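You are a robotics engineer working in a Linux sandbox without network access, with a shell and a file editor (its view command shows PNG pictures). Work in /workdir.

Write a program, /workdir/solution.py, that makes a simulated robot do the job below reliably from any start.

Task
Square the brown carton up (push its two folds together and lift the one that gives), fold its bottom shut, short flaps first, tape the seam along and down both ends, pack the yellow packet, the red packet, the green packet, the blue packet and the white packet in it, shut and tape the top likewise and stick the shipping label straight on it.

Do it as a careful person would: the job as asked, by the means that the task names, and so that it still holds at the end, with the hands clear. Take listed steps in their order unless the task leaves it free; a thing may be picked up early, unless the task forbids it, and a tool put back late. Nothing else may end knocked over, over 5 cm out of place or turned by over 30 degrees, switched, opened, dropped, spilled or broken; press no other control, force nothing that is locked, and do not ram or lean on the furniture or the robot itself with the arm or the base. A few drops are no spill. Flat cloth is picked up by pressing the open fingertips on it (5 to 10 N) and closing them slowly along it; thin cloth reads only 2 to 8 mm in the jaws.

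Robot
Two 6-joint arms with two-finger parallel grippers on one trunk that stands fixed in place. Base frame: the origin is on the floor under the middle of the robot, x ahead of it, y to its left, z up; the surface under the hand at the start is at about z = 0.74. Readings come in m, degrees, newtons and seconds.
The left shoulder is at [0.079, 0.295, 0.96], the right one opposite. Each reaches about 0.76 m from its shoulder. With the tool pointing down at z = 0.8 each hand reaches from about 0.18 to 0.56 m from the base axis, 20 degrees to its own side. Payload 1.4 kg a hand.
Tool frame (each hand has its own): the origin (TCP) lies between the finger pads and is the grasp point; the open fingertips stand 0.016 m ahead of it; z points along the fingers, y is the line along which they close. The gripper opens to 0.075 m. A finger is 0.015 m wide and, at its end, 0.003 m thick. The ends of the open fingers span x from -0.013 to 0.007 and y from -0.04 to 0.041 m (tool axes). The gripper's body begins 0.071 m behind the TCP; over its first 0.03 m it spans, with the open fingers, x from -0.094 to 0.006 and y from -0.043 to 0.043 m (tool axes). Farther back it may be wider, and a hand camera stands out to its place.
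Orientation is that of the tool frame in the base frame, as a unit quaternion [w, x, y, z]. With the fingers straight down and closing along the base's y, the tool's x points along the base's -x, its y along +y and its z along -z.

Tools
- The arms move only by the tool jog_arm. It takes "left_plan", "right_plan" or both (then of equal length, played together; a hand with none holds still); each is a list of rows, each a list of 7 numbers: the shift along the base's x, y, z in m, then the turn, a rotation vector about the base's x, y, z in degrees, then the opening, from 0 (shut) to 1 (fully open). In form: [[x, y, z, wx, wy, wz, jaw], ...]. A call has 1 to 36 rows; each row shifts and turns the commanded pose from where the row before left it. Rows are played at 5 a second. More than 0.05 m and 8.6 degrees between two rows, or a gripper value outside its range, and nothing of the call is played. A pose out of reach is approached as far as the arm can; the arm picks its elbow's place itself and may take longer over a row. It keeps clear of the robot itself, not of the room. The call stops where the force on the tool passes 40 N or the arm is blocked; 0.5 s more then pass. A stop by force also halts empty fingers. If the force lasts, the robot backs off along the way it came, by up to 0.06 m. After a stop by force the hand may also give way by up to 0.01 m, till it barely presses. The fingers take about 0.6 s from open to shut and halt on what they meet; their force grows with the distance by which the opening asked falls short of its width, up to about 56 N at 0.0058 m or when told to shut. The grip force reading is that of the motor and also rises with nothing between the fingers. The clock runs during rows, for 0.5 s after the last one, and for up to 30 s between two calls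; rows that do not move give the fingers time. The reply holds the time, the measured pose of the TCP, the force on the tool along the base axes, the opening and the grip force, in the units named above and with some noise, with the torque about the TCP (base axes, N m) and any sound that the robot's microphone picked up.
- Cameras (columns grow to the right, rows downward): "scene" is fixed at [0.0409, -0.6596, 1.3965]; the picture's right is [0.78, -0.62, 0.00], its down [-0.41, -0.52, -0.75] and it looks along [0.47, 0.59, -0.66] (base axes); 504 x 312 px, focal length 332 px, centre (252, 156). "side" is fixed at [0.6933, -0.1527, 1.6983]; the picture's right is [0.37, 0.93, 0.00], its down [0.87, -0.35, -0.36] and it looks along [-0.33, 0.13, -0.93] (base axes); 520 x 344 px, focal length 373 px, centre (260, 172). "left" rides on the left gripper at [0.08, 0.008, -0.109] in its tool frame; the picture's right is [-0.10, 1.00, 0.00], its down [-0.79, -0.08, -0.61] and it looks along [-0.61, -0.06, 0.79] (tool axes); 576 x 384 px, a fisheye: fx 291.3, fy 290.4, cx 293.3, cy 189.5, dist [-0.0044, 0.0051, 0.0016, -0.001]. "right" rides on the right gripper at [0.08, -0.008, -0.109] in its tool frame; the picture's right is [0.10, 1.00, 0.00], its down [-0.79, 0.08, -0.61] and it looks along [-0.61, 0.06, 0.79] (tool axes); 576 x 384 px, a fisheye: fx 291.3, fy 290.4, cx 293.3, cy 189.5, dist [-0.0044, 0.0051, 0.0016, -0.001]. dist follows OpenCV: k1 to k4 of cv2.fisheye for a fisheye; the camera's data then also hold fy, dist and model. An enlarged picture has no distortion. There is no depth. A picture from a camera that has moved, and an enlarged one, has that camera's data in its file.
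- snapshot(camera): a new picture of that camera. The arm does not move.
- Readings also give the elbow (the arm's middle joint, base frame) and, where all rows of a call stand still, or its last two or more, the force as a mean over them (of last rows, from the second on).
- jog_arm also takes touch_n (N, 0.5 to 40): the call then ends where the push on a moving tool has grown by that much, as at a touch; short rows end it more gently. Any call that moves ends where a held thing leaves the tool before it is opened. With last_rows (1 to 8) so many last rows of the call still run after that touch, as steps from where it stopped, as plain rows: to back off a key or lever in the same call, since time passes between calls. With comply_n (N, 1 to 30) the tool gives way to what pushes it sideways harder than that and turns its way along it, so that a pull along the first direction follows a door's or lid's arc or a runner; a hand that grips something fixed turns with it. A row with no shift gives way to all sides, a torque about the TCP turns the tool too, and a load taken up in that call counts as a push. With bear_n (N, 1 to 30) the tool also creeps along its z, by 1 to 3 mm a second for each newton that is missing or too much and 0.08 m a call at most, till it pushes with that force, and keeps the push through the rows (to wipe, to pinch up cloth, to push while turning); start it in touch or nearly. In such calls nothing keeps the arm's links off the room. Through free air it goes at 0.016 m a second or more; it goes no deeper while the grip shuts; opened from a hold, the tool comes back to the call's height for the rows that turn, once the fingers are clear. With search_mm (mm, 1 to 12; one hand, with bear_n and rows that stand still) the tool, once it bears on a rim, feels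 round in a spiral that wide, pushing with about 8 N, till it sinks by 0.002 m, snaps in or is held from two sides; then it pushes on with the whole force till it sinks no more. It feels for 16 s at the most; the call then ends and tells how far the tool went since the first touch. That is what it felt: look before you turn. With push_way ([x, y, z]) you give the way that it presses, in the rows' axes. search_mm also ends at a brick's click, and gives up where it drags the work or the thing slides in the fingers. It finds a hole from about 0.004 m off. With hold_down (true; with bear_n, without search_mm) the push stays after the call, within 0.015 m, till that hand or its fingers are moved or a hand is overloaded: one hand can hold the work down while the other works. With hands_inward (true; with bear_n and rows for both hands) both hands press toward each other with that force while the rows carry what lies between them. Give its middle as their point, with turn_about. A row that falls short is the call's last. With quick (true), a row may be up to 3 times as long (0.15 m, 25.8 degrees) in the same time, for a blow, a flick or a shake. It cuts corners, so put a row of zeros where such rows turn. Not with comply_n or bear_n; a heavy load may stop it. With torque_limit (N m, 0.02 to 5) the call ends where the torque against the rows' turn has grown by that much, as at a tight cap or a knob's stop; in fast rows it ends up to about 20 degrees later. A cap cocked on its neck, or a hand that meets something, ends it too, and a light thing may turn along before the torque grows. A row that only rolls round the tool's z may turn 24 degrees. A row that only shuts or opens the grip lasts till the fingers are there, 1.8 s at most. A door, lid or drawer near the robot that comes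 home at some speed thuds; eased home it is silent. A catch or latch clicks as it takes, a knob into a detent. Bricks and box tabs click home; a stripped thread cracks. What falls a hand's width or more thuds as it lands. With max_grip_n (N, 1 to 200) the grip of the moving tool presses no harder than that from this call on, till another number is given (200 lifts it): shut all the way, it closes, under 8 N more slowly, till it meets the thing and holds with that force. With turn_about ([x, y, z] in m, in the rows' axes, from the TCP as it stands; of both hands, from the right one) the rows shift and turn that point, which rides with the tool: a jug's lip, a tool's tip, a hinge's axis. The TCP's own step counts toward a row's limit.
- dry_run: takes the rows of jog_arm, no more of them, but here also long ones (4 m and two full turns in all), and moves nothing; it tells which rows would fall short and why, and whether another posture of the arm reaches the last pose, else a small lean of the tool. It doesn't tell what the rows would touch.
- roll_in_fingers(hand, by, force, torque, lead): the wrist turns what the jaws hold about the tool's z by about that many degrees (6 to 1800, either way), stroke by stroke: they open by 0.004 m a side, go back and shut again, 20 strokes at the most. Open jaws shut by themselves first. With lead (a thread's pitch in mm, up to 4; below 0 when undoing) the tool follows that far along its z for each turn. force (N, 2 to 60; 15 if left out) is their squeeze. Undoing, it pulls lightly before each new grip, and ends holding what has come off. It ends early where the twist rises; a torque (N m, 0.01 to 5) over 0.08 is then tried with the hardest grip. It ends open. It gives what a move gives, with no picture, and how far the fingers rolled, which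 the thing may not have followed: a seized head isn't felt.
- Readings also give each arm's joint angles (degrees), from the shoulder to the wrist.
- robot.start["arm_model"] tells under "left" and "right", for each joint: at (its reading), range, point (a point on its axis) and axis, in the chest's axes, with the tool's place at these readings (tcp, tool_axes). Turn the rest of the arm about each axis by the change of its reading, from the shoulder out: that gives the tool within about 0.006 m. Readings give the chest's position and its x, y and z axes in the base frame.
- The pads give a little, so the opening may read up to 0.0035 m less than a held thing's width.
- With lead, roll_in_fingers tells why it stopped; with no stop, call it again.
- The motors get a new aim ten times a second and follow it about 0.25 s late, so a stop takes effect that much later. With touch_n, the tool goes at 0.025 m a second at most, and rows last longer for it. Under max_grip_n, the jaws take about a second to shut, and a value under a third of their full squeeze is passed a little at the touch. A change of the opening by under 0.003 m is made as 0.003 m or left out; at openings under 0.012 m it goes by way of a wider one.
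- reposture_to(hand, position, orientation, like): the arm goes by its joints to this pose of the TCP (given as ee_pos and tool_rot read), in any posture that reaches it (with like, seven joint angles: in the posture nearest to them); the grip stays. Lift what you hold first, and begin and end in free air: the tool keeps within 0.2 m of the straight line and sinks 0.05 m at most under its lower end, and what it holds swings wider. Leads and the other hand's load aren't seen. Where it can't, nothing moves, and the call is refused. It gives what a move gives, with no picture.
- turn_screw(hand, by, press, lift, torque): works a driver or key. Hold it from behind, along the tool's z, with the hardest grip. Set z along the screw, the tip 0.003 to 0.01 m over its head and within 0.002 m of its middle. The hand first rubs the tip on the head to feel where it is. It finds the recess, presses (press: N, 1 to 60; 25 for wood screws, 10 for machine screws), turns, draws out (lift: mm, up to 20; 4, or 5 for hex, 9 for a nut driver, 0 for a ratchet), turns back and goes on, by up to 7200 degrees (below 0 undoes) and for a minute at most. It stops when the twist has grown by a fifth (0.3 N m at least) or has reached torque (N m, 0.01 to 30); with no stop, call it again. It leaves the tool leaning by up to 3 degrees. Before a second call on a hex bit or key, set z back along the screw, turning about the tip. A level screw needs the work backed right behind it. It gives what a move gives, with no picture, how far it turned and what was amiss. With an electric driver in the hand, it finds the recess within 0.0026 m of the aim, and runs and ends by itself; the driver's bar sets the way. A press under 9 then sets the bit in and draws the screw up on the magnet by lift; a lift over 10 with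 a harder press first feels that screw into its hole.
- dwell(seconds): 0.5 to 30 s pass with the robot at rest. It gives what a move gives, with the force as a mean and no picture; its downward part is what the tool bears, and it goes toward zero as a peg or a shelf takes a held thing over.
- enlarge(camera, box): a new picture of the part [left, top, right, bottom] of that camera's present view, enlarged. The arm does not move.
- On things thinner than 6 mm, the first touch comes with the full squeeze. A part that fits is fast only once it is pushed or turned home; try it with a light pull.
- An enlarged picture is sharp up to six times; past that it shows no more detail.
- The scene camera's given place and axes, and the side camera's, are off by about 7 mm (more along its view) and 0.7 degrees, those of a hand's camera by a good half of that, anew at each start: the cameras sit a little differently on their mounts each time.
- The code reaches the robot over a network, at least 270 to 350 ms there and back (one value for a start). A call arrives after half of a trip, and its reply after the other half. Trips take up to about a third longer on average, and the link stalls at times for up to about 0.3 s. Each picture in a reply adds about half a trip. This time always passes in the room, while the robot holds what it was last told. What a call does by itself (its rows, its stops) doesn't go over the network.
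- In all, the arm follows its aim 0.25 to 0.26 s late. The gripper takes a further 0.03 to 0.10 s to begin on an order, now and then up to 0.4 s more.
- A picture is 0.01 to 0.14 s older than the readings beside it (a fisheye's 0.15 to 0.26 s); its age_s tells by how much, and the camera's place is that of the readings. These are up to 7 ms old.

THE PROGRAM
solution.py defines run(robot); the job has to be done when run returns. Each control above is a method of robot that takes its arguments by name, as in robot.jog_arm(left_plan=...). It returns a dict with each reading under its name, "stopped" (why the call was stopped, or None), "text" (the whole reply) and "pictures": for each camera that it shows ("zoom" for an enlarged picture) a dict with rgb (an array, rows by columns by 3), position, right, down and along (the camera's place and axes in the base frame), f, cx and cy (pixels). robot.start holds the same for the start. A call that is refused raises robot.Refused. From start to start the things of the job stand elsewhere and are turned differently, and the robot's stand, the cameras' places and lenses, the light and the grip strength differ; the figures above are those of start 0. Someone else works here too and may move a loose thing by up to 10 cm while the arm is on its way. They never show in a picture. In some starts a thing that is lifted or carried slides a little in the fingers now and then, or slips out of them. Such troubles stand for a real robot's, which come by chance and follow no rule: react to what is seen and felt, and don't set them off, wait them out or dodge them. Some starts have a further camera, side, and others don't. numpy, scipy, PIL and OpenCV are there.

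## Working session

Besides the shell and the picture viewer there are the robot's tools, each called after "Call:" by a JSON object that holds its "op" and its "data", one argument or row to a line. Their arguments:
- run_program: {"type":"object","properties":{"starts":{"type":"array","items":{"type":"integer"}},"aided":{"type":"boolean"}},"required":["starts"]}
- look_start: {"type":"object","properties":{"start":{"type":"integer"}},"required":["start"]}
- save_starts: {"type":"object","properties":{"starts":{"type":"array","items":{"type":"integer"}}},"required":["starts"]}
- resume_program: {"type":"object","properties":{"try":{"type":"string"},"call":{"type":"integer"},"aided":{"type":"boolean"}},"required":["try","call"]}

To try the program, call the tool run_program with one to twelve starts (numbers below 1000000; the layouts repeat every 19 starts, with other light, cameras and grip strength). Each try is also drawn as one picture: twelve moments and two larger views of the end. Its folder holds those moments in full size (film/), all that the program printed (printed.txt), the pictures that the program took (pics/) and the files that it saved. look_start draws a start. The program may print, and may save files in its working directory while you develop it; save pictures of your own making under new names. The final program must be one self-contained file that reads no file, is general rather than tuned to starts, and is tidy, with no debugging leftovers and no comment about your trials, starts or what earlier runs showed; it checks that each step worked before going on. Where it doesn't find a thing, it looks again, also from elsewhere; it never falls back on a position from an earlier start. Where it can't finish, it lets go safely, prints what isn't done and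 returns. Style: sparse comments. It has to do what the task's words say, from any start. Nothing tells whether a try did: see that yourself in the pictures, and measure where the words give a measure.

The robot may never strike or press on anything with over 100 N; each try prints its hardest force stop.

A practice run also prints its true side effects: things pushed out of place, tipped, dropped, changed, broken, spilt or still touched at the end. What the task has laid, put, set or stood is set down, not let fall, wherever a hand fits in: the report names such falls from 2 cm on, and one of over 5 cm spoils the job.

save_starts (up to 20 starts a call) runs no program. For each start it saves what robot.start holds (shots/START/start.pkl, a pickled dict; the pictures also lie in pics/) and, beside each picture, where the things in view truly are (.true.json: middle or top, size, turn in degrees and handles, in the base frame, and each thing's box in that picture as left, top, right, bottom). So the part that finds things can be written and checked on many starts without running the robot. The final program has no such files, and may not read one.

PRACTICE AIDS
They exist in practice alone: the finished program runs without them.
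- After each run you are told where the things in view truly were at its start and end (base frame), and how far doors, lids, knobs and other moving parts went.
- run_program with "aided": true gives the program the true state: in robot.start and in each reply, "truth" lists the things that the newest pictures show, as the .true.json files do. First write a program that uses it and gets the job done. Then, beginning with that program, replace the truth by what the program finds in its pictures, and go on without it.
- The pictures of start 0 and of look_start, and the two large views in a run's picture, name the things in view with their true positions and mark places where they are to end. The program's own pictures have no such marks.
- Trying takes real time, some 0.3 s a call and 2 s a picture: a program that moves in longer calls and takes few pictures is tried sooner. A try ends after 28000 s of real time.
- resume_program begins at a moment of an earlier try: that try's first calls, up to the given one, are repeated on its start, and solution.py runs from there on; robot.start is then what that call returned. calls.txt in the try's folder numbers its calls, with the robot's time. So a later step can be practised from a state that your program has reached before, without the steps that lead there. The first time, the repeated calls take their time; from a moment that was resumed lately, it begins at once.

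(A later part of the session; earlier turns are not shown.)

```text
truly, at the start (base frame, m): brown carton middle [0.281, -0.166, 0.742], turned -94.0 degrees; yellow packet middle [0.199, 0.052, 0.757], turned 10.0 degrees; brown carton inside top [0.236, -0.163, 0.828], turned -94.0 degrees; red packet middle [0.342, 0.185, 0.757], turned 63.0 degrees; green packet middle [0.321, 0.049, 0.757], turned 26.0 degrees; blue packet middle [0.206, 0.214, 0.757], turned -143.0 degrees; white packet middle [0.481, -0.099, 0.757], turned -91.0 degrees; shipping label middle [0.53, 0.044, 0.815], turned -59.0 degrees; brown carton left wall middle [0.283, -0.131, 0.749], turned to 2.0 degrees (shut 90.0, open 0.0); brown carton left top flap middle [0.373, -0.137, 0.749], turned to 0.0 degrees (shut 90.0, open 0.0); brown carton front top flap middle [0.374, -0.172, 0.742], turned to 0.0 degrees (shut 90.0, open 0.0); brown carton left bottom flap middle [0.193, -0.124, 0.749], turned to 0.0 degrees (shut 90.0, open 0.0); brown carton front bottom flap middle [0.187, -0.159, 0.742], turned to 0.0 degrees (shut 90.0, open 0.0); label feeder middle [0.552, 0.058, 0.777], turned -59.0 degrees; brown carton back wall middle [0.269, -0.335, 0.752], turned to 178.0 degrees (shut 90.0, open 0.0); brown carton back top flap middle [0.362, -0.342, 0.752], turned to 0.0 degrees (shut 90.0, open 0.0)
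truly, at the end (base frame, m): brown carton middle [0.486, -0.112, 0.792], turned -48.0 degrees; yellow packet middle [0.483, -0.184, 0.764], turned 133.0 degrees; red packet middle [0.435, -0.23, 0.764], turned -48.0 degrees; green packet middle [0.415, -0.108, 0.764], turned 132.0 degrees; blue packet middle [0.367, -0.152, 0.764], turned 133.0 degrees; white packet middle [0.422, -0.169, 0.798], turned 133.0 degrees; shipping label middle [0.53, 0.044, 0.815], turned -59.0 degrees; brown carton back top flap middle [0.362, -0.233, 0.886], turned to 0.4 degrees (shut 90.0, open 0.0); brown carton right top flap middle [0.479, -0.235, 0.86], turned to 61.1 degrees (shut 90.0, open 0.0); brown carton front top flap middle [0.486, -0.112, 0.886], turned to 0.4 degrees (shut 90.0, open 0.0); brown carton left top flap middle [0.368, -0.109, 0.86], turned to 60.7 degrees (shut 90.0, open 0.0); brown carton right wall middle [0.506, -0.263, 0.792], turned to 87.8 degrees (shut 90.0, open 0.0); brown carton back wall middle [0.362, -0.233, 0.792], turned to 92.2 degrees (shut 90.0, open 0.0); brown carton left wall middle [0.342, -0.082, 0.792], turned to 87.8 degrees (shut 90.0, open 0.0); brown carton right bottom flap middle [0.476, -0.232, 0.745], turned to 89.7 degrees (shut 90.0, open 0.0); carton leaflet middle [0.674, -0.279, 0.873], turned -99.0 degrees
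truly, parts that move: brown carton left wall turns from 90 (shut) to 0 (open) degrees: 2 at the start, 2 to 135 on the way, 87.8 at the end; brown carton left top flap turns from 90 (shut) to 0 (open) degrees: 0 at the start, -3.2 to 105.9 on the way, 60.7 at the end; brown carton front top flap turns from 90 (shut) to 0 (open) degrees: 0 at the start, -8.3 to 3.1 on the way, 0.4 at the end; brown carton left bottom flap turns from 90 (shut) to 0 (open) degrees: 0 at the start, 0 to 114.9 on the way, 89.7 at the end; brown carton front bottom flap turns from 90 (shut) to 0 (open) degrees: 0 at the start, -1.5 to 90.3 on the way, 90 at the end; brown carton back wall turns from 90 (shut) to 0 (open) degrees: 178 at the start, 45 to 178 on the way, 92.2 at the end; brown carton back top flap turns from 90 (shut) to 0 (open) degrees: 0 at the start, -1.4 to 3.3 on the way, 0.4 at the end; brown carton right wall turns from 90 (shut) to 0 (open) degrees: 2 at the start, 2 to 135 on the way, 87.8 at the end

start 65: the program ran to its end; ended at 2388 s after 1224 calls; force stops 0; side effects: none; picture: runs/114_start65/film.png
truly, at the start (base frame, m): brown carton middle [0.35, -0.063, 0.742], turned -88.0 degrees; yellow packet middle [0.24, 0.153, 0.757], turned 110.0 degrees; brown carton inside top [0.305, -0.064, 0.828], turned -88.0 degrees; red packet middle [0.259, 0.277, 0.757], turned 118.0 degrees; green packet middle [0.428, 0.183, 0.757], turned -59.0 degrees; blue packet middle [0.415, 0.299, 0.757], turned 162.0 degrees; white packet middle [0.58, 0.033, 0.757], turned -71.0 degrees; shipping label middle [0.604, 0.192, 0.815], turned -100.0 degrees; brown carton left bottom flap middle [0.258, -0.031, 0.749], turned to 0.0 degrees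 (shut 90.0, open 0.0); brown carton front bottom flap middle [0.256, -0.066, 0.742], turned to 0.0 degrees (shut 90.0, open 0.0); brown carton left wall middle [0.348, -0.028, 0.749], turned to 2.0 degrees (shut 90.0, open 0.0); brown carton left top flap middle [0.438, -0.024, 0.749], turned to 0.0 degrees (shut 90.0, open 0.0); brown carton back bottom flap middle [0.262, -0.236, 0.752], turned to 0.0 degrees (shut 90.0, open 0.0); brown carton front top flap middle [0.443, -0.059, 0.742], turned to 0.0 degrees (shut 90.0, open 0.0); brown carton back wall middle [0.356, -0.232, 0.752], turned to 178.0 degrees (shut 90.0, open 0.0); brown carton back top flap middle [0.45, -0.229, 0.752], turned to 0.0 degrees (shut 90.0, open 0.0)
truly, at the end (base frame, m): brown carton middle [0.519, -0.091, 0.792], turned -37.0 degrees; shipping label middle [0.442, -0.197, 0.846], turned -128.0 degrees; red tape gun middle [0.388, -0.441, 0.769], turned 2.0 degrees; black pommel middle [0.443, 0.548, 0.754], turned 180.0 degrees; guide bush middle [0.443, 0.61, 0.749], turned -90.0 degrees; brown carton back wall middle [0.418, -0.233, 0.792], turned to 91.9 degrees (shut 90.0, open 0.0); black pommel middle [0.523, 0.548, 0.754], turned 180.0 degrees; plunger middle [0.443, 0.68, 0.786], turned -90.0 degrees; brown carton back top flap middle [0.444, -0.199, 0.843], turned to 90.1 degrees (shut 90.0, open 0.0); guide bush middle [0.523, 0.61, 0.749], turned -90.0 degrees; brown carton right top flap middle [0.53, -0.211, 0.839], turned to 89.9 degrees (shut 90.0, open 0.0); plunger middle [0.523, 0.68, 0.786], turned -90.0 degrees; brown carton left top flap middle [0.406, -0.114, 0.839], turned to 89.9 degrees (shut 90.0, open 0.0); black pommel middle [0.603, 0.548, 0.754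], turned 180.0 degrees; guide bush middle [0.603, 0.61, 0.749], turned -90.0 degrees; brown carton front top flap middle [0.493, -0.126, 0.843], turned to 90.1 degrees (shut 90.0, open 0.0)
truly, parts that move: brown carton left bottom flap turns from 90 (shut) to 0 (open) degrees: 0 at the start, 0 to 112.4 on the way, 89.7 at the end; brown carton front bottom flap turns from 90 (shut) to 0 (open) degrees: 0 at the start, -0.4 to 90.3 on the way, 90 at the end; brown carton left wall turns from 90 (shut) to 0 (open) degrees: 2 at the start, 2 to 135 on the way, 88.1 at the end; brown carton left top flap turns from 90 (shut) to 0 (open) degrees: 0 at the start, 0 to 105.8 on the way, 89.9 at the end; brown carton back bottom flap turns from 90 (shut) to 0 (open) degrees: 0 at the start, -8.8 to 90.3 on the way, 90 at the end; brown carton front top flap turns from 90 (shut) to 0 (open) degrees: 0 at the start, -8.7 to 90.3 on the way, 90.1 at the end; brown carton back wall turns from 90 (shut) to 0 (open) degrees: 178 at the start, 45 to 178 on the way, 91.9 at the end; brown carton back top flap turns from 90 (shut) to 0 (open) degrees: 0 at the start, -0.4 to 90.3 on the way, 90.1 at the end

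start 66: the program ran to its end; ended at 1634 s after 884 calls; force stops 0; side effects: none; picture: runs/114_start66/film.png
truly, at the start (base frame, m): brown carton middle [0.348, -0.108, 0.742], turned -79.0 degrees; yellow packet middle [0.282, 0.106, 0.757], turned -69.0 degrees; brown carton inside top [0.305, -0.117, 0.828], turned -79.0 degrees; red packet middle [0.283, 0.23, 0.757], turned -49.0 degrees; green packet middle [0.412, 0.115, 0.757], turned 154.0 degrees; blue packet middle [0.394, 0.293, 0.757], turned -76.0 degrees; white packet middle [0.529, -0.028, 0.757], turned -70.0 degrees; shipping label middle [0.544, 0.173, 0.815], turned -101.0 degrees; brown carton left bottom flap middle [0.253, -0.091, 0.749], turned to 0.0 degrees (shut 90.0, open 0.0); brown carton left wall middle [0.342, -0.074, 0.749], turned to 2.0 degrees (shut 90.0, open 0.0); brown carton front bottom flap middle [0.256, -0.126, 0.742], turned to 0.0 degrees (shut 90.0, open 0.0); brown carton left top flap middle [0.43, -0.056, 0.749], turned to 0.0 degrees (shut 90.0, open 0.0); brown carton front top flap middle [0.44, -0.09, 0.742], turned to 0.0 degrees (shut 90.0, open 0.0); brown carton back bottom flap middle [0.289, -0.293, 0.752], turned to 0.0 degrees (shut 90.0, open 0.0); brown carton back wall middle [0.381, -0.275, 0.752], turned to 178.0 degrees (shut 90.0, open 0.0); brown carton back top flap middle [0.473, -0.257, 0.752], turned to 0.0 degrees (shut 90.0, open 0.0)
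truly, at the end (base frame, m): brown carton middle [0.517, -0.118, 0.792], turned -43.0 degrees; shipping label middle [0.426, -0.217, 0.845], turned -133.0 degrees; black pommel middle [0.443, 0.498, 0.754], turned 180.0 degrees; guide bush middle [0.443, 0.56, 0.749], turned -90.0 degrees; red tape gun middle [0.481, -0.499, 0.769], turned 2.0 degrees; plunger middle [0.443, 0.63, 0.786], turned -90.0 degrees; brown carton back wall middle [0.4, -0.246, 0.792], turned to 91.0 degrees (shut 90.0, open 0.0); brown carton back top flap middle [0.43, -0.215, 0.843], turned to 90.1 degrees (shut 90.0, open 0.0); black pommel middle [0.523, 0.498, 0.754], turned 180.0 degrees; guide bush middle [0.523, 0.56, 0.749], turned -90.0 degrees; brown carton right top flap middle [0.516, -0.236, 0.839], turned to 89.9 degrees (shut 90.0, open 0.0); plunger middle [0.523, 0.63, 0.786], turned -90.0 degrees; brown carton left top flap middle [0.402, -0.128, 0.839], turned to 89.9 degrees (shut 90.0, open 0.0); brown carton right wall middle [0.547, -0.265, 0.792], turned to 89.0 degrees (shut 90.0, open 0.0); black pommel middle [0.603, 0.498, 0.754], turned 180.0 degrees; brown carton front top flap middle [0.487, -0.149, 0.843], turned to 90.1 degrees (shut 90.0, open 0.0)
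truly, parts that move: brown carton left bottom flap turns from 90 (shut) to 0 (open) degrees: 0 at the start, 0 to 115.7 on the way, 89.7 at the end; brown carton left wall turns from 90 (shut) to 0 (open) degrees: 2 at the start, 2 to 135 on the way, 89 at the end; brown carton front bottom flap turns from 90 (shut) to 0 (open) degrees: 0 at the start, -0.5 to 90.3 on the way, 90 at the end; brown carton left top flap turns from 90 (shut) to 0 (open) degrees: 0 at the start, 0 to 105.5 on the way, 89.9 at the end; brown carton front top flap turns from 90 (shut) to 0 (open) degrees: 0 at the start, -8.2 to 90.3 on the way, 90.1 at the end; brown carton back bottom flap turns from 90 (shut) to 0 (open) degrees: 0 at the start, -7.8 to 90.3 on the way, 90.1 at the end; brown carton back wall turns from 90 (shut) to 0 (open) degrees: 178 at the start, 45 to 178 on the way, 91 at the end; brown carton back top flap turns from 90 (shut) to 0 (open) degrees: 0 at the start, -1 to 90.3 on the way, 90.1 at the end

start 68: the program ran to its end; ended at 1834 s after 946 calls; force stops 0; side effects: none; picture: runs/114_start68/film.png
truly, at the start (base frame, m): brown carton middle [0.386, -0.099, 0.742], turned -52.0 degrees; yellow packet middle [0.337, 0.125, 0.757], turned -91.0 degrees; brown carton inside top [0.351, -0.127, 0.828], turned -52.0 degrees; red packet middle [0.309, 0.215, 0.757], turned 1.0 degrees; green packet middle [0.448, 0.207, 0.757], turned -173.0 degrees; blue packet middle [0.463, 0.1, 0.757], turned -59.0 degrees; white packet middle [0.601, 0.008, 0.757], turned -82.0 degrees; shipping label middle [0.59, 0.187, 0.815], turned -75.0 degrees; brown carton left bottom flap middle [0.294, -0.127, 0.749], turned to 0.0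 degrees (shut 90.0, open 0.0); brown carton left wall middle [0.364, -0.072, 0.749], turned to 2.0 degrees (shut 90.0, open 0.0); brown carton front bottom flap middle [0.313, -0.157, 0.742], turned to 0.0 degrees (shut 90.0, open 0.0); brown carton left top flap middle [0.435, -0.016, 0.749], turned to 0.0 degrees (shut 90.0, open 0.0); brown carton front top flap middle [0.46, -0.041, 0.742], turned to 0.0 degrees (shut 90.0, open 0.0); brown carton back bottom flap middle [0.418, -0.291, 0.752], turned to 0.0 degrees (shut 90.0, open 0.0); brown carton back wall middle [0.491, -0.233, 0.752], turned to 178.0 degrees (shut 90.0, open 0.0); brown carton back top flap middle [0.565, -0.174, 0.752], turned to 0.0 degrees (shut 90.0, open 0.0)
truly, at the end (base frame, m): brown carton middle [0.506, -0.116, 0.792], turned -41.0 degrees; shipping label middle [0.425, -0.214, 0.845], turned -131.0 degrees; red tape gun middle [0.455, -0.452, 0.769], turned -13.0 degrees; brown carton back wall middle [0.395, -0.25, 0.792], turned to 91.5 degrees (shut 90.0, open 0.0); brown carton back top flap middle [0.424, -0.217, 0.843], turned to 90.2 degrees (shut 90.0, open 0.0); black pommel middle [0.493, 0.498, 0.754], turned 180.0 degrees; guide bush middle [0.493, 0.56, 0.749], turned -90.0 degrees; plunger middle [0.493, 0.63, 0.786], turned -90.0 degrees; brown carton right top flap middle [0.509, -0.235, 0.839], turned to 89.9 degrees (shut 90.0, open 0.0); brown carton left top flap middle [0.392, -0.13, 0.839], turned to 89.9 degrees (shut 90.0, open 0.0); black pommel middle [0.573, 0.498, 0.754], turned 180.0 degrees; brown carton right wall middle [0.542, -0.263, 0.792], turned to 88.5 degrees (shut 90.0, open 0.0); guide bush middle [0.573, 0.56, 0.749], turned -90.0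 degrees; brown carton front top flap middle [0.478, -0.148, 0.843], turned to 90.1 degrees (shut 90.0, open 0.0); plunger middle [0.573, 0.63, 0.786], turned -90.0 degrees; brown carton left wall middle [0.359, -0.103, 0.792], turned to 88.5 degrees (shut 90.0, open 0.0)
truly, parts that move: brown carton left bottom flap turns from 90 (shut) to 0 (open) degrees: 0 at the start, 0 to 117.5 on the way, 89.7 at the end; brown carton left wall turns from 90 (shut) to 0 (open) degrees: 2 at the start, 2 to 135 on the way, 88.5 at the end; brown carton front bottom flap turns from 90 (shut) to 0 (open) degrees: 0 at the start, -1.5 to 90.3 on the way, 90 at the end; brown carton left top flap turns from 90 (shut) to 0 (open) degrees: 0 at the start, 0 to 110.4 on the way, 89.9 at the end; brown carton front top flap turns from 90 (shut) to 0 (open) degrees: 0 at the start, -7.7 to 90.3 on the way, 90.1 at the end; brown carton back bottom flap turns from 90 (shut) to 0 (open) degrees: 0 at the start, -8 to 90.3 on the way, 90 at the end; brown carton back wall turns from 90 (shut) to 0 (open) degrees: 178 at the start, 45 to 178 on the way, 91.5 at the end; brown carton back top flap turns from 90 (shut) to 0 (open) degrees: 0 at the start, -2.5 to 90.3 on the way, 90.2 at the end

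start 72: the program ran to its end; ended at 2039 s after 1050 calls; force stops 0; side effects: none; picture: runs/114_start72/film.png
truly, at the start (base frame, m): brown carton middle [0.329, -0.232, 0.742], turned -90.0 degrees; yellow packet middle [0.262, -0.025, 0.757], turned -30.0 degrees; brown carton inside top [0.284, -0.232, 0.828], turned -90.0 degrees; red packet middle [0.251, 0.091, 0.757], turned 23.0 degrees; green packet middle [0.4, -0.004, 0.757], turned 168.0 degrees; blue packet middle [0.362, 0.136, 0.757], turned -102.0 degrees; white packet middle [0.517, -0.177, 0.757], turned 84.0 degrees; shipping label middle [0.577, 0.002, 0.815], turned -72.0 degrees; brown carton left wall middle [0.328, -0.197, 0.749], turned to 2.0 degrees (shut 90.0, open 0.0); brown carton left bottom flap middle [0.239, -0.197, 0.749], turned to 0.0 degrees (shut 90.0, open 0.0); brown carton left top flap middle [0.418, -0.196, 0.749], turned to 0.0 degrees (shut 90.0, open 0.0); brown carton front bottom flap middle [0.235, -0.232, 0.742], turned to 0.0 degrees (shut 90.0, open 0.0); brown carton front top flap middle [0.423, -0.231, 0.742], turned to 0.0 degrees (shut 90.0, open 0.0); guide bush middle [0.443, 0.41, 0.749], turned -90.0 degrees; plunger middle [0.443, 0.48, 0.786], turned -90.0 degrees; black pommel middle [0.443, 0.348, 0.754], turned 180.0 degrees
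truly, at the end (base frame, m): brown carton middle [0.484, -0.202, 0.792], turned -45.0 degrees; shipping label middle [0.401, -0.297, 0.845], turned -134.0 degrees; brown carton back top flap middle [0.396, -0.298, 0.843], turned to 90.1 degrees (shut 90.0, open 0.0); brown carton back wall middle [0.366, -0.329, 0.792], turned to 92.3 degrees (shut 90.0, open 0.0); red tape gun middle [0.364, -0.602, 0.769], turned 17.0 degrees; plunger middle [0.443, 0.48, 0.786], turned -90.0 degrees; brown carton right top flap middle [0.479, -0.322, 0.839], turned to 89.9 degrees (shut 90.0, open 0.0); guide bush middle [0.443, 0.41, 0.749], turned -90.0 degrees; black pommel middle [0.443, 0.348, 0.754], turned 180.0 degrees; brown carton left top flap middle [0.37, -0.208, 0.839], turned to 89.9 degrees (shut 90.0, open 0.0); brown carton front top flap middle [0.453, -0.232, 0.843], turned to 90.1 degrees (shut 90.0, open 0.0); plunger middle [0.523, 0.48, 0.786], turned -90.0 degrees; guide bush middle [0.523, 0.41, 0.749], turned -90.0 degrees; brown carton left wall middle [0.339, -0.179, 0.792], turned to 87.7 degrees (shut 90.0, open 0.0); black pommel middle [0.523, 0.348, 0.754], turned 180.0 degrees; plunger middle [0.603, 0.48, 0.786], turned -90.0 degrees
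truly, parts that move: brown carton left wall turns from 90 (shut) to 0 (open) degrees: 2 at the start, 2 to 135 on the way, 87.7 at the end; brown carton left bottom flap turns from 90 (shut) to 0 (open) degrees: 0 at the start, 0 to 122.7 on the way, 89.7 at the end; brown carton left top flap turns from 90 (shut) to 0 (open) degrees: 0 at the start, 0 to 106.2 on the way, 89.9 at the end; brown carton front bottom flap turns from 90 (shut) to 0 (open) degrees: 0 at the start, -1.5 to 90.3 on the way, 90 at the end; brown carton front top flap turns from 90 (shut) to 0 (open) degrees: 0 at the start, -7.7 to 90.3 on the way, 90.1 at the end; brown carton back bottom flap turns from 90 (shut) to 0 (open) degrees: 0 at the start, -8.1 to 90.3 on the way, 90 at the end; brown carton back wall turns from 90 (shut) to 0 (open) degrees: 178 at the start, 45 to 178 on the way, 92.3 at the end; brown carton back top flap turns from 90 (shut) to 0 (open) degrees: 0 at the start, -1 to 90.3 on the way, 90.1 at the end

start 73: the program ran to its end; ended at 1977 s after 1073 calls; force stops 0; side effects: none; picture: runs/114_start73/film.png
truly, at the start (base frame, m): brown carton middle [0.301, -0.116, 0.742], turned -65.0 degrees; yellow packet middle [0.259, 0.123, 0.757], turned -2.0 degrees; brown carton inside top [0.26, -0.134, 0.828], turned -65.0 degrees; red packet middle [0.226, 0.236, 0.757], turned -145.0 degrees; green packet middle [0.46, 0.092, 0.757], turned 57.0 degrees; blue packet middle [0.396, 0.19, 0.757], turned -5.0 degrees; white packet middle [0.518, -0.087, 0.757], turned -99.0 degrees; shipping label middle [0.571, 0.088, 0.815], turned -75.0 degrees; brown carton left wall middle [0.286, -0.084, 0.749], turned to 2.0 degrees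 (shut 90.0, open 0.0); brown carton left top flap middle [0.367, -0.046, 0.749], turned to 0.0 degrees (shut 90.0, open 0.0); brown carton front top flap middle [0.386, -0.076, 0.742], turned to 0.0 degrees (shut 90.0, open 0.0); brown carton left bottom flap middle [0.204, -0.122, 0.749], turned to 0.0 degrees (shut 90.0, open 0.0); brown carton front bottom flap middle [0.215, -0.155, 0.742], turned to 0.0 degrees (shut 90.0, open 0.0); brown carton back wall middle [0.372, -0.27, 0.752], turned to 178.0 degrees (shut 90.0, open 0.0); brown carton back top flap middle [0.457, -0.23, 0.752], turned to 0.0 degrees (shut 90.0, open 0.0); brown carton back bottom flap middle [0.287, -0.309, 0.752], turned to 0.0 degrees (shut 90.0, open 0.0)
truly, at the end (base frame, m): brown carton middle [0.517, -0.12, 0.792], turned -40.0 degrees; shipping label middle [0.436, -0.22, 0.845], turned -130.0 degrees; red tape gun middle [0.416, -0.504, 0.769], turned 27.0 degrees; black pommel middle [0.443, 0.448, 0.754], turned -180.0 degrees; guide bush middle [0.443, 0.51, 0.749], turned -90.0 degrees; plunger middle [0.443, 0.58, 0.786], turned -90.0 degrees; brown carton back wall middle [0.409, -0.256, 0.792], turned to 92.2 degrees (shut 90.0, open 0.0); brown carton back top flap middle [0.437, -0.223, 0.843], turned to 90.1 degrees (shut 90.0, open 0.0); black pommel middle [0.523, 0.448, 0.754], turned -180.0 degrees; guide bush middle [0.523, 0.51, 0.749], turned -90.0 degrees; plunger middle [0.523, 0.58, 0.786], turned -90.0 degrees; brown carton right top flap middle [0.522, -0.24, 0.839], turned to 89.9 degrees (shut 90.0, open 0.0); brown carton left top flap middle [0.404, -0.135, 0.839], turned to 89.9 degrees (shut 90.0, open 0.0); black pommel middle [0.603, 0.448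, 0.754], turned -180.0 degrees; guide bush middle [0.603, 0.51, 0.749], turned -90.0 degrees; brown carton front top flap middle [0.489, -0.152, 0.843], turned to 90.1 degrees (shut 90.0, open 0.0)
truly, parts that move: brown carton left wall turns from 90 (shut) to 0 (open) degrees: 2 at the start, 2 to 135 on the way, 87.8 at the end; brown carton left top flap turns from 90 (shut) to 0 (open) degrees: 0 at the start, 0 to 108.8 on the way, 89.9 at the end; brown carton front top flap turns from 90 (shut) to 0 (open) degrees: 0 at the start, -8.3 to 90.3 on the way, 90.1 at the end; brown carton left bottom flap turns from 90 (shut) to 0 (open) degrees: 0 at the start, 0 to 117.2 on the way, 89.7 at the end; brown carton front bottom flap turns from 90 (shut) to 0 (open) degrees: 0 at the start, 0 to 90.3 on the way, 90 at the end; brown carton back wall turns from 90 (shut) to 0 (open) degrees: 178 at the start, 45 to 178 on the way, 92.2 at the end; brown carton back top flap turns from 90 (shut) to 0 (open) degrees: 0 at the start, -0.8 to 90.3 on the way, 90.1 at the end; brown carton back bottom flap turns from 90 (shut) to 0 (open) degrees: 0 at the start, -9.6 to 90.3 on the way, 90 at the end
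```

```bash
cd /workdir; for d in runs/114_*; do echo $d; grep -E '!!|STOPPED|Error|== step 19' $d/log.txt | cut -c1-220; done
```

```text
runs/114_start57
!! TROUBLE packing the yellow packet : stopped in row 3 (right hand): the held thing left the tool; the commanded pose is now the measured one ['pack:86', 'pack:194', 'pick:95', 'move:116', 'play:112'] call 492
!! TROUBLE packing the yellow packet : stopped in row 3 (left hand): the held thing left the tool; the commanded pose is now the measured one ['pack:86', 'pack:191', 'move:130', 'pick:95', 'move:116', 'play:112'] call 54
== step 19 end call 1070 t1930
runs/114_start58
!! TROUBLE packing the green packet : the green packet is not in the fingers ['pack:86', 'pack:194', 'pick:91'] call 602
== step 19 end call 978 t1856
runs/114_start59
== step 19 end call 951 t1779
runs/114_start60
!! TROUBLE packing the yellow packet : there was no place to hand the yellow packet over ['pack:86', 'pack:192', 'make_room:225'] call 539
== step 19 end call 1003 t1798
runs/114_start62
!! TROUBLE packing the blue packet : the blue packet is not in the fingers ['pack:86', 'pack:191', 'move:130', 'pick:91'] call 653
!! TROUBLE packing the blue packet : the blue is nowhere to be seen ['recover:126', 'hunt:217'] call 769
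!! TROUBLE packing the blue packet : the blue is nowhere to be seen ['recover:126', 'hunt:217'] call 878
!! TROUBLE packing the blue packet : the blue is nowhere to be seen ['recover:126', 'hunt:217'] call 985
STOPPED at step 12
runs/114_start63
!! TROUBLE making room : stopped in row 3 (left hand): the held thing left the tool; the commanded pose is now the measured one ['make_room:53', 'clear_away:163', 'move:130', 'pick:95', 'move:116', 'play:112'] call 146
!! TROUBLE making room : the white packet has slipped ['make_room:53', 'clear_away:163', 'fetch:141', 'move:131', 'set_down:102', 'check_hold:65', 'require:27'] call 214
!! TROUBLE packing the white packet : the white packet has slipped ['pack:86', 'pack:191', 'move:131', 'set_down:102', 'check_hold:65', 'require:27'] call 694
!! TROUBLE packing the white packet : stopped in row 6 (left hand): the held thing left the tool; the commanded pose is now the measured one ['recover:119', 'let_go:111', 'free_hand:117', 'set_down:100', 'travel:232', 'p
!! TROUBLE taping the top : stopped in row 5 (right hand): the held thing left the tool; the commanded pose is now the measured one ['seal:82', 'tape:388', 'travel:232', 'play:112'] call 856
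== step 19 end call 1077 t1971
runs/114_start64
!! TROUBLE packing the yellow packet : there was no place to hand the yellow packet over ['pack:86', 'pack:192', 'make_room:225'] call 466
!! TROUBLE folding the top : the carton is in no place to tape it ['fold:73', 'place_for:270'] call 792
!! TROUBLE folding the top : the carton is in no place to tape it ['fold:73', 'place_for:270'] call 920
!! TROUBLE folding the top : the carton is in no place to tape it ['fold:73', 'place_for:270'] call 1060
!! TROUBLE folding the top : the carton is in no place to tape it ['fold:73', 'place_for:270'] call 1182
STOPPED at step 14
runs/114_start65
!! TROUBLE taping the bottom : the tape does not take on the left end ['seal:82', 'tape:413', 'require:27'] call 350
!! TROUBLE taping the top : the tape does not take on the left end ['seal:82', 'tape:413', 'require:27'] call 901
!! TROUBLE taping the top : the carton is in no place to tape it ['seal:81', 'fold:73', 'place_for:270'] call 1001
== step 19 end call 1224 t2388
runs/114_start66
== step 19 end call 884 t1634
runs/114_start68
!! TROUBLE packing the blue packet : the blue packet has moved ['pack:86', 'pack:194', 'pick:83', 'require:27'] call 614
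!! TROUBLE packing the white packet : stopped in row 3 (right hand): the held thing left the tool; the commanded pose is now the measured one ['pack:86', 'pack:194', 'pick:95', 'move:116', 'play:112'] call 674
== step 19 end call 946 t1834
runs/114_start72
!! TROUBLE packing the yellow packet : the yellow packet has moved ['pack:86', 'pack:194', 'pick:83', 'require:27'] call 554
== step 19 end call 1050 t2039
runs/114_start73
!! TROUBLE packing the yellow packet : the yellow packet is not in the fingers ['pack:86', 'pack:194', 'pick:91'] call 549
!! TROUBLE packing the red packet : right hand out of reach, approached as far as the arm can: row 7 (row 7: the arm would meet the robot's body; short by 0.008 m and 0.0 degrees) ['pack:86', 'pack:194', 'pick:87', 'move
== step 19 end call 1073 t1977
```

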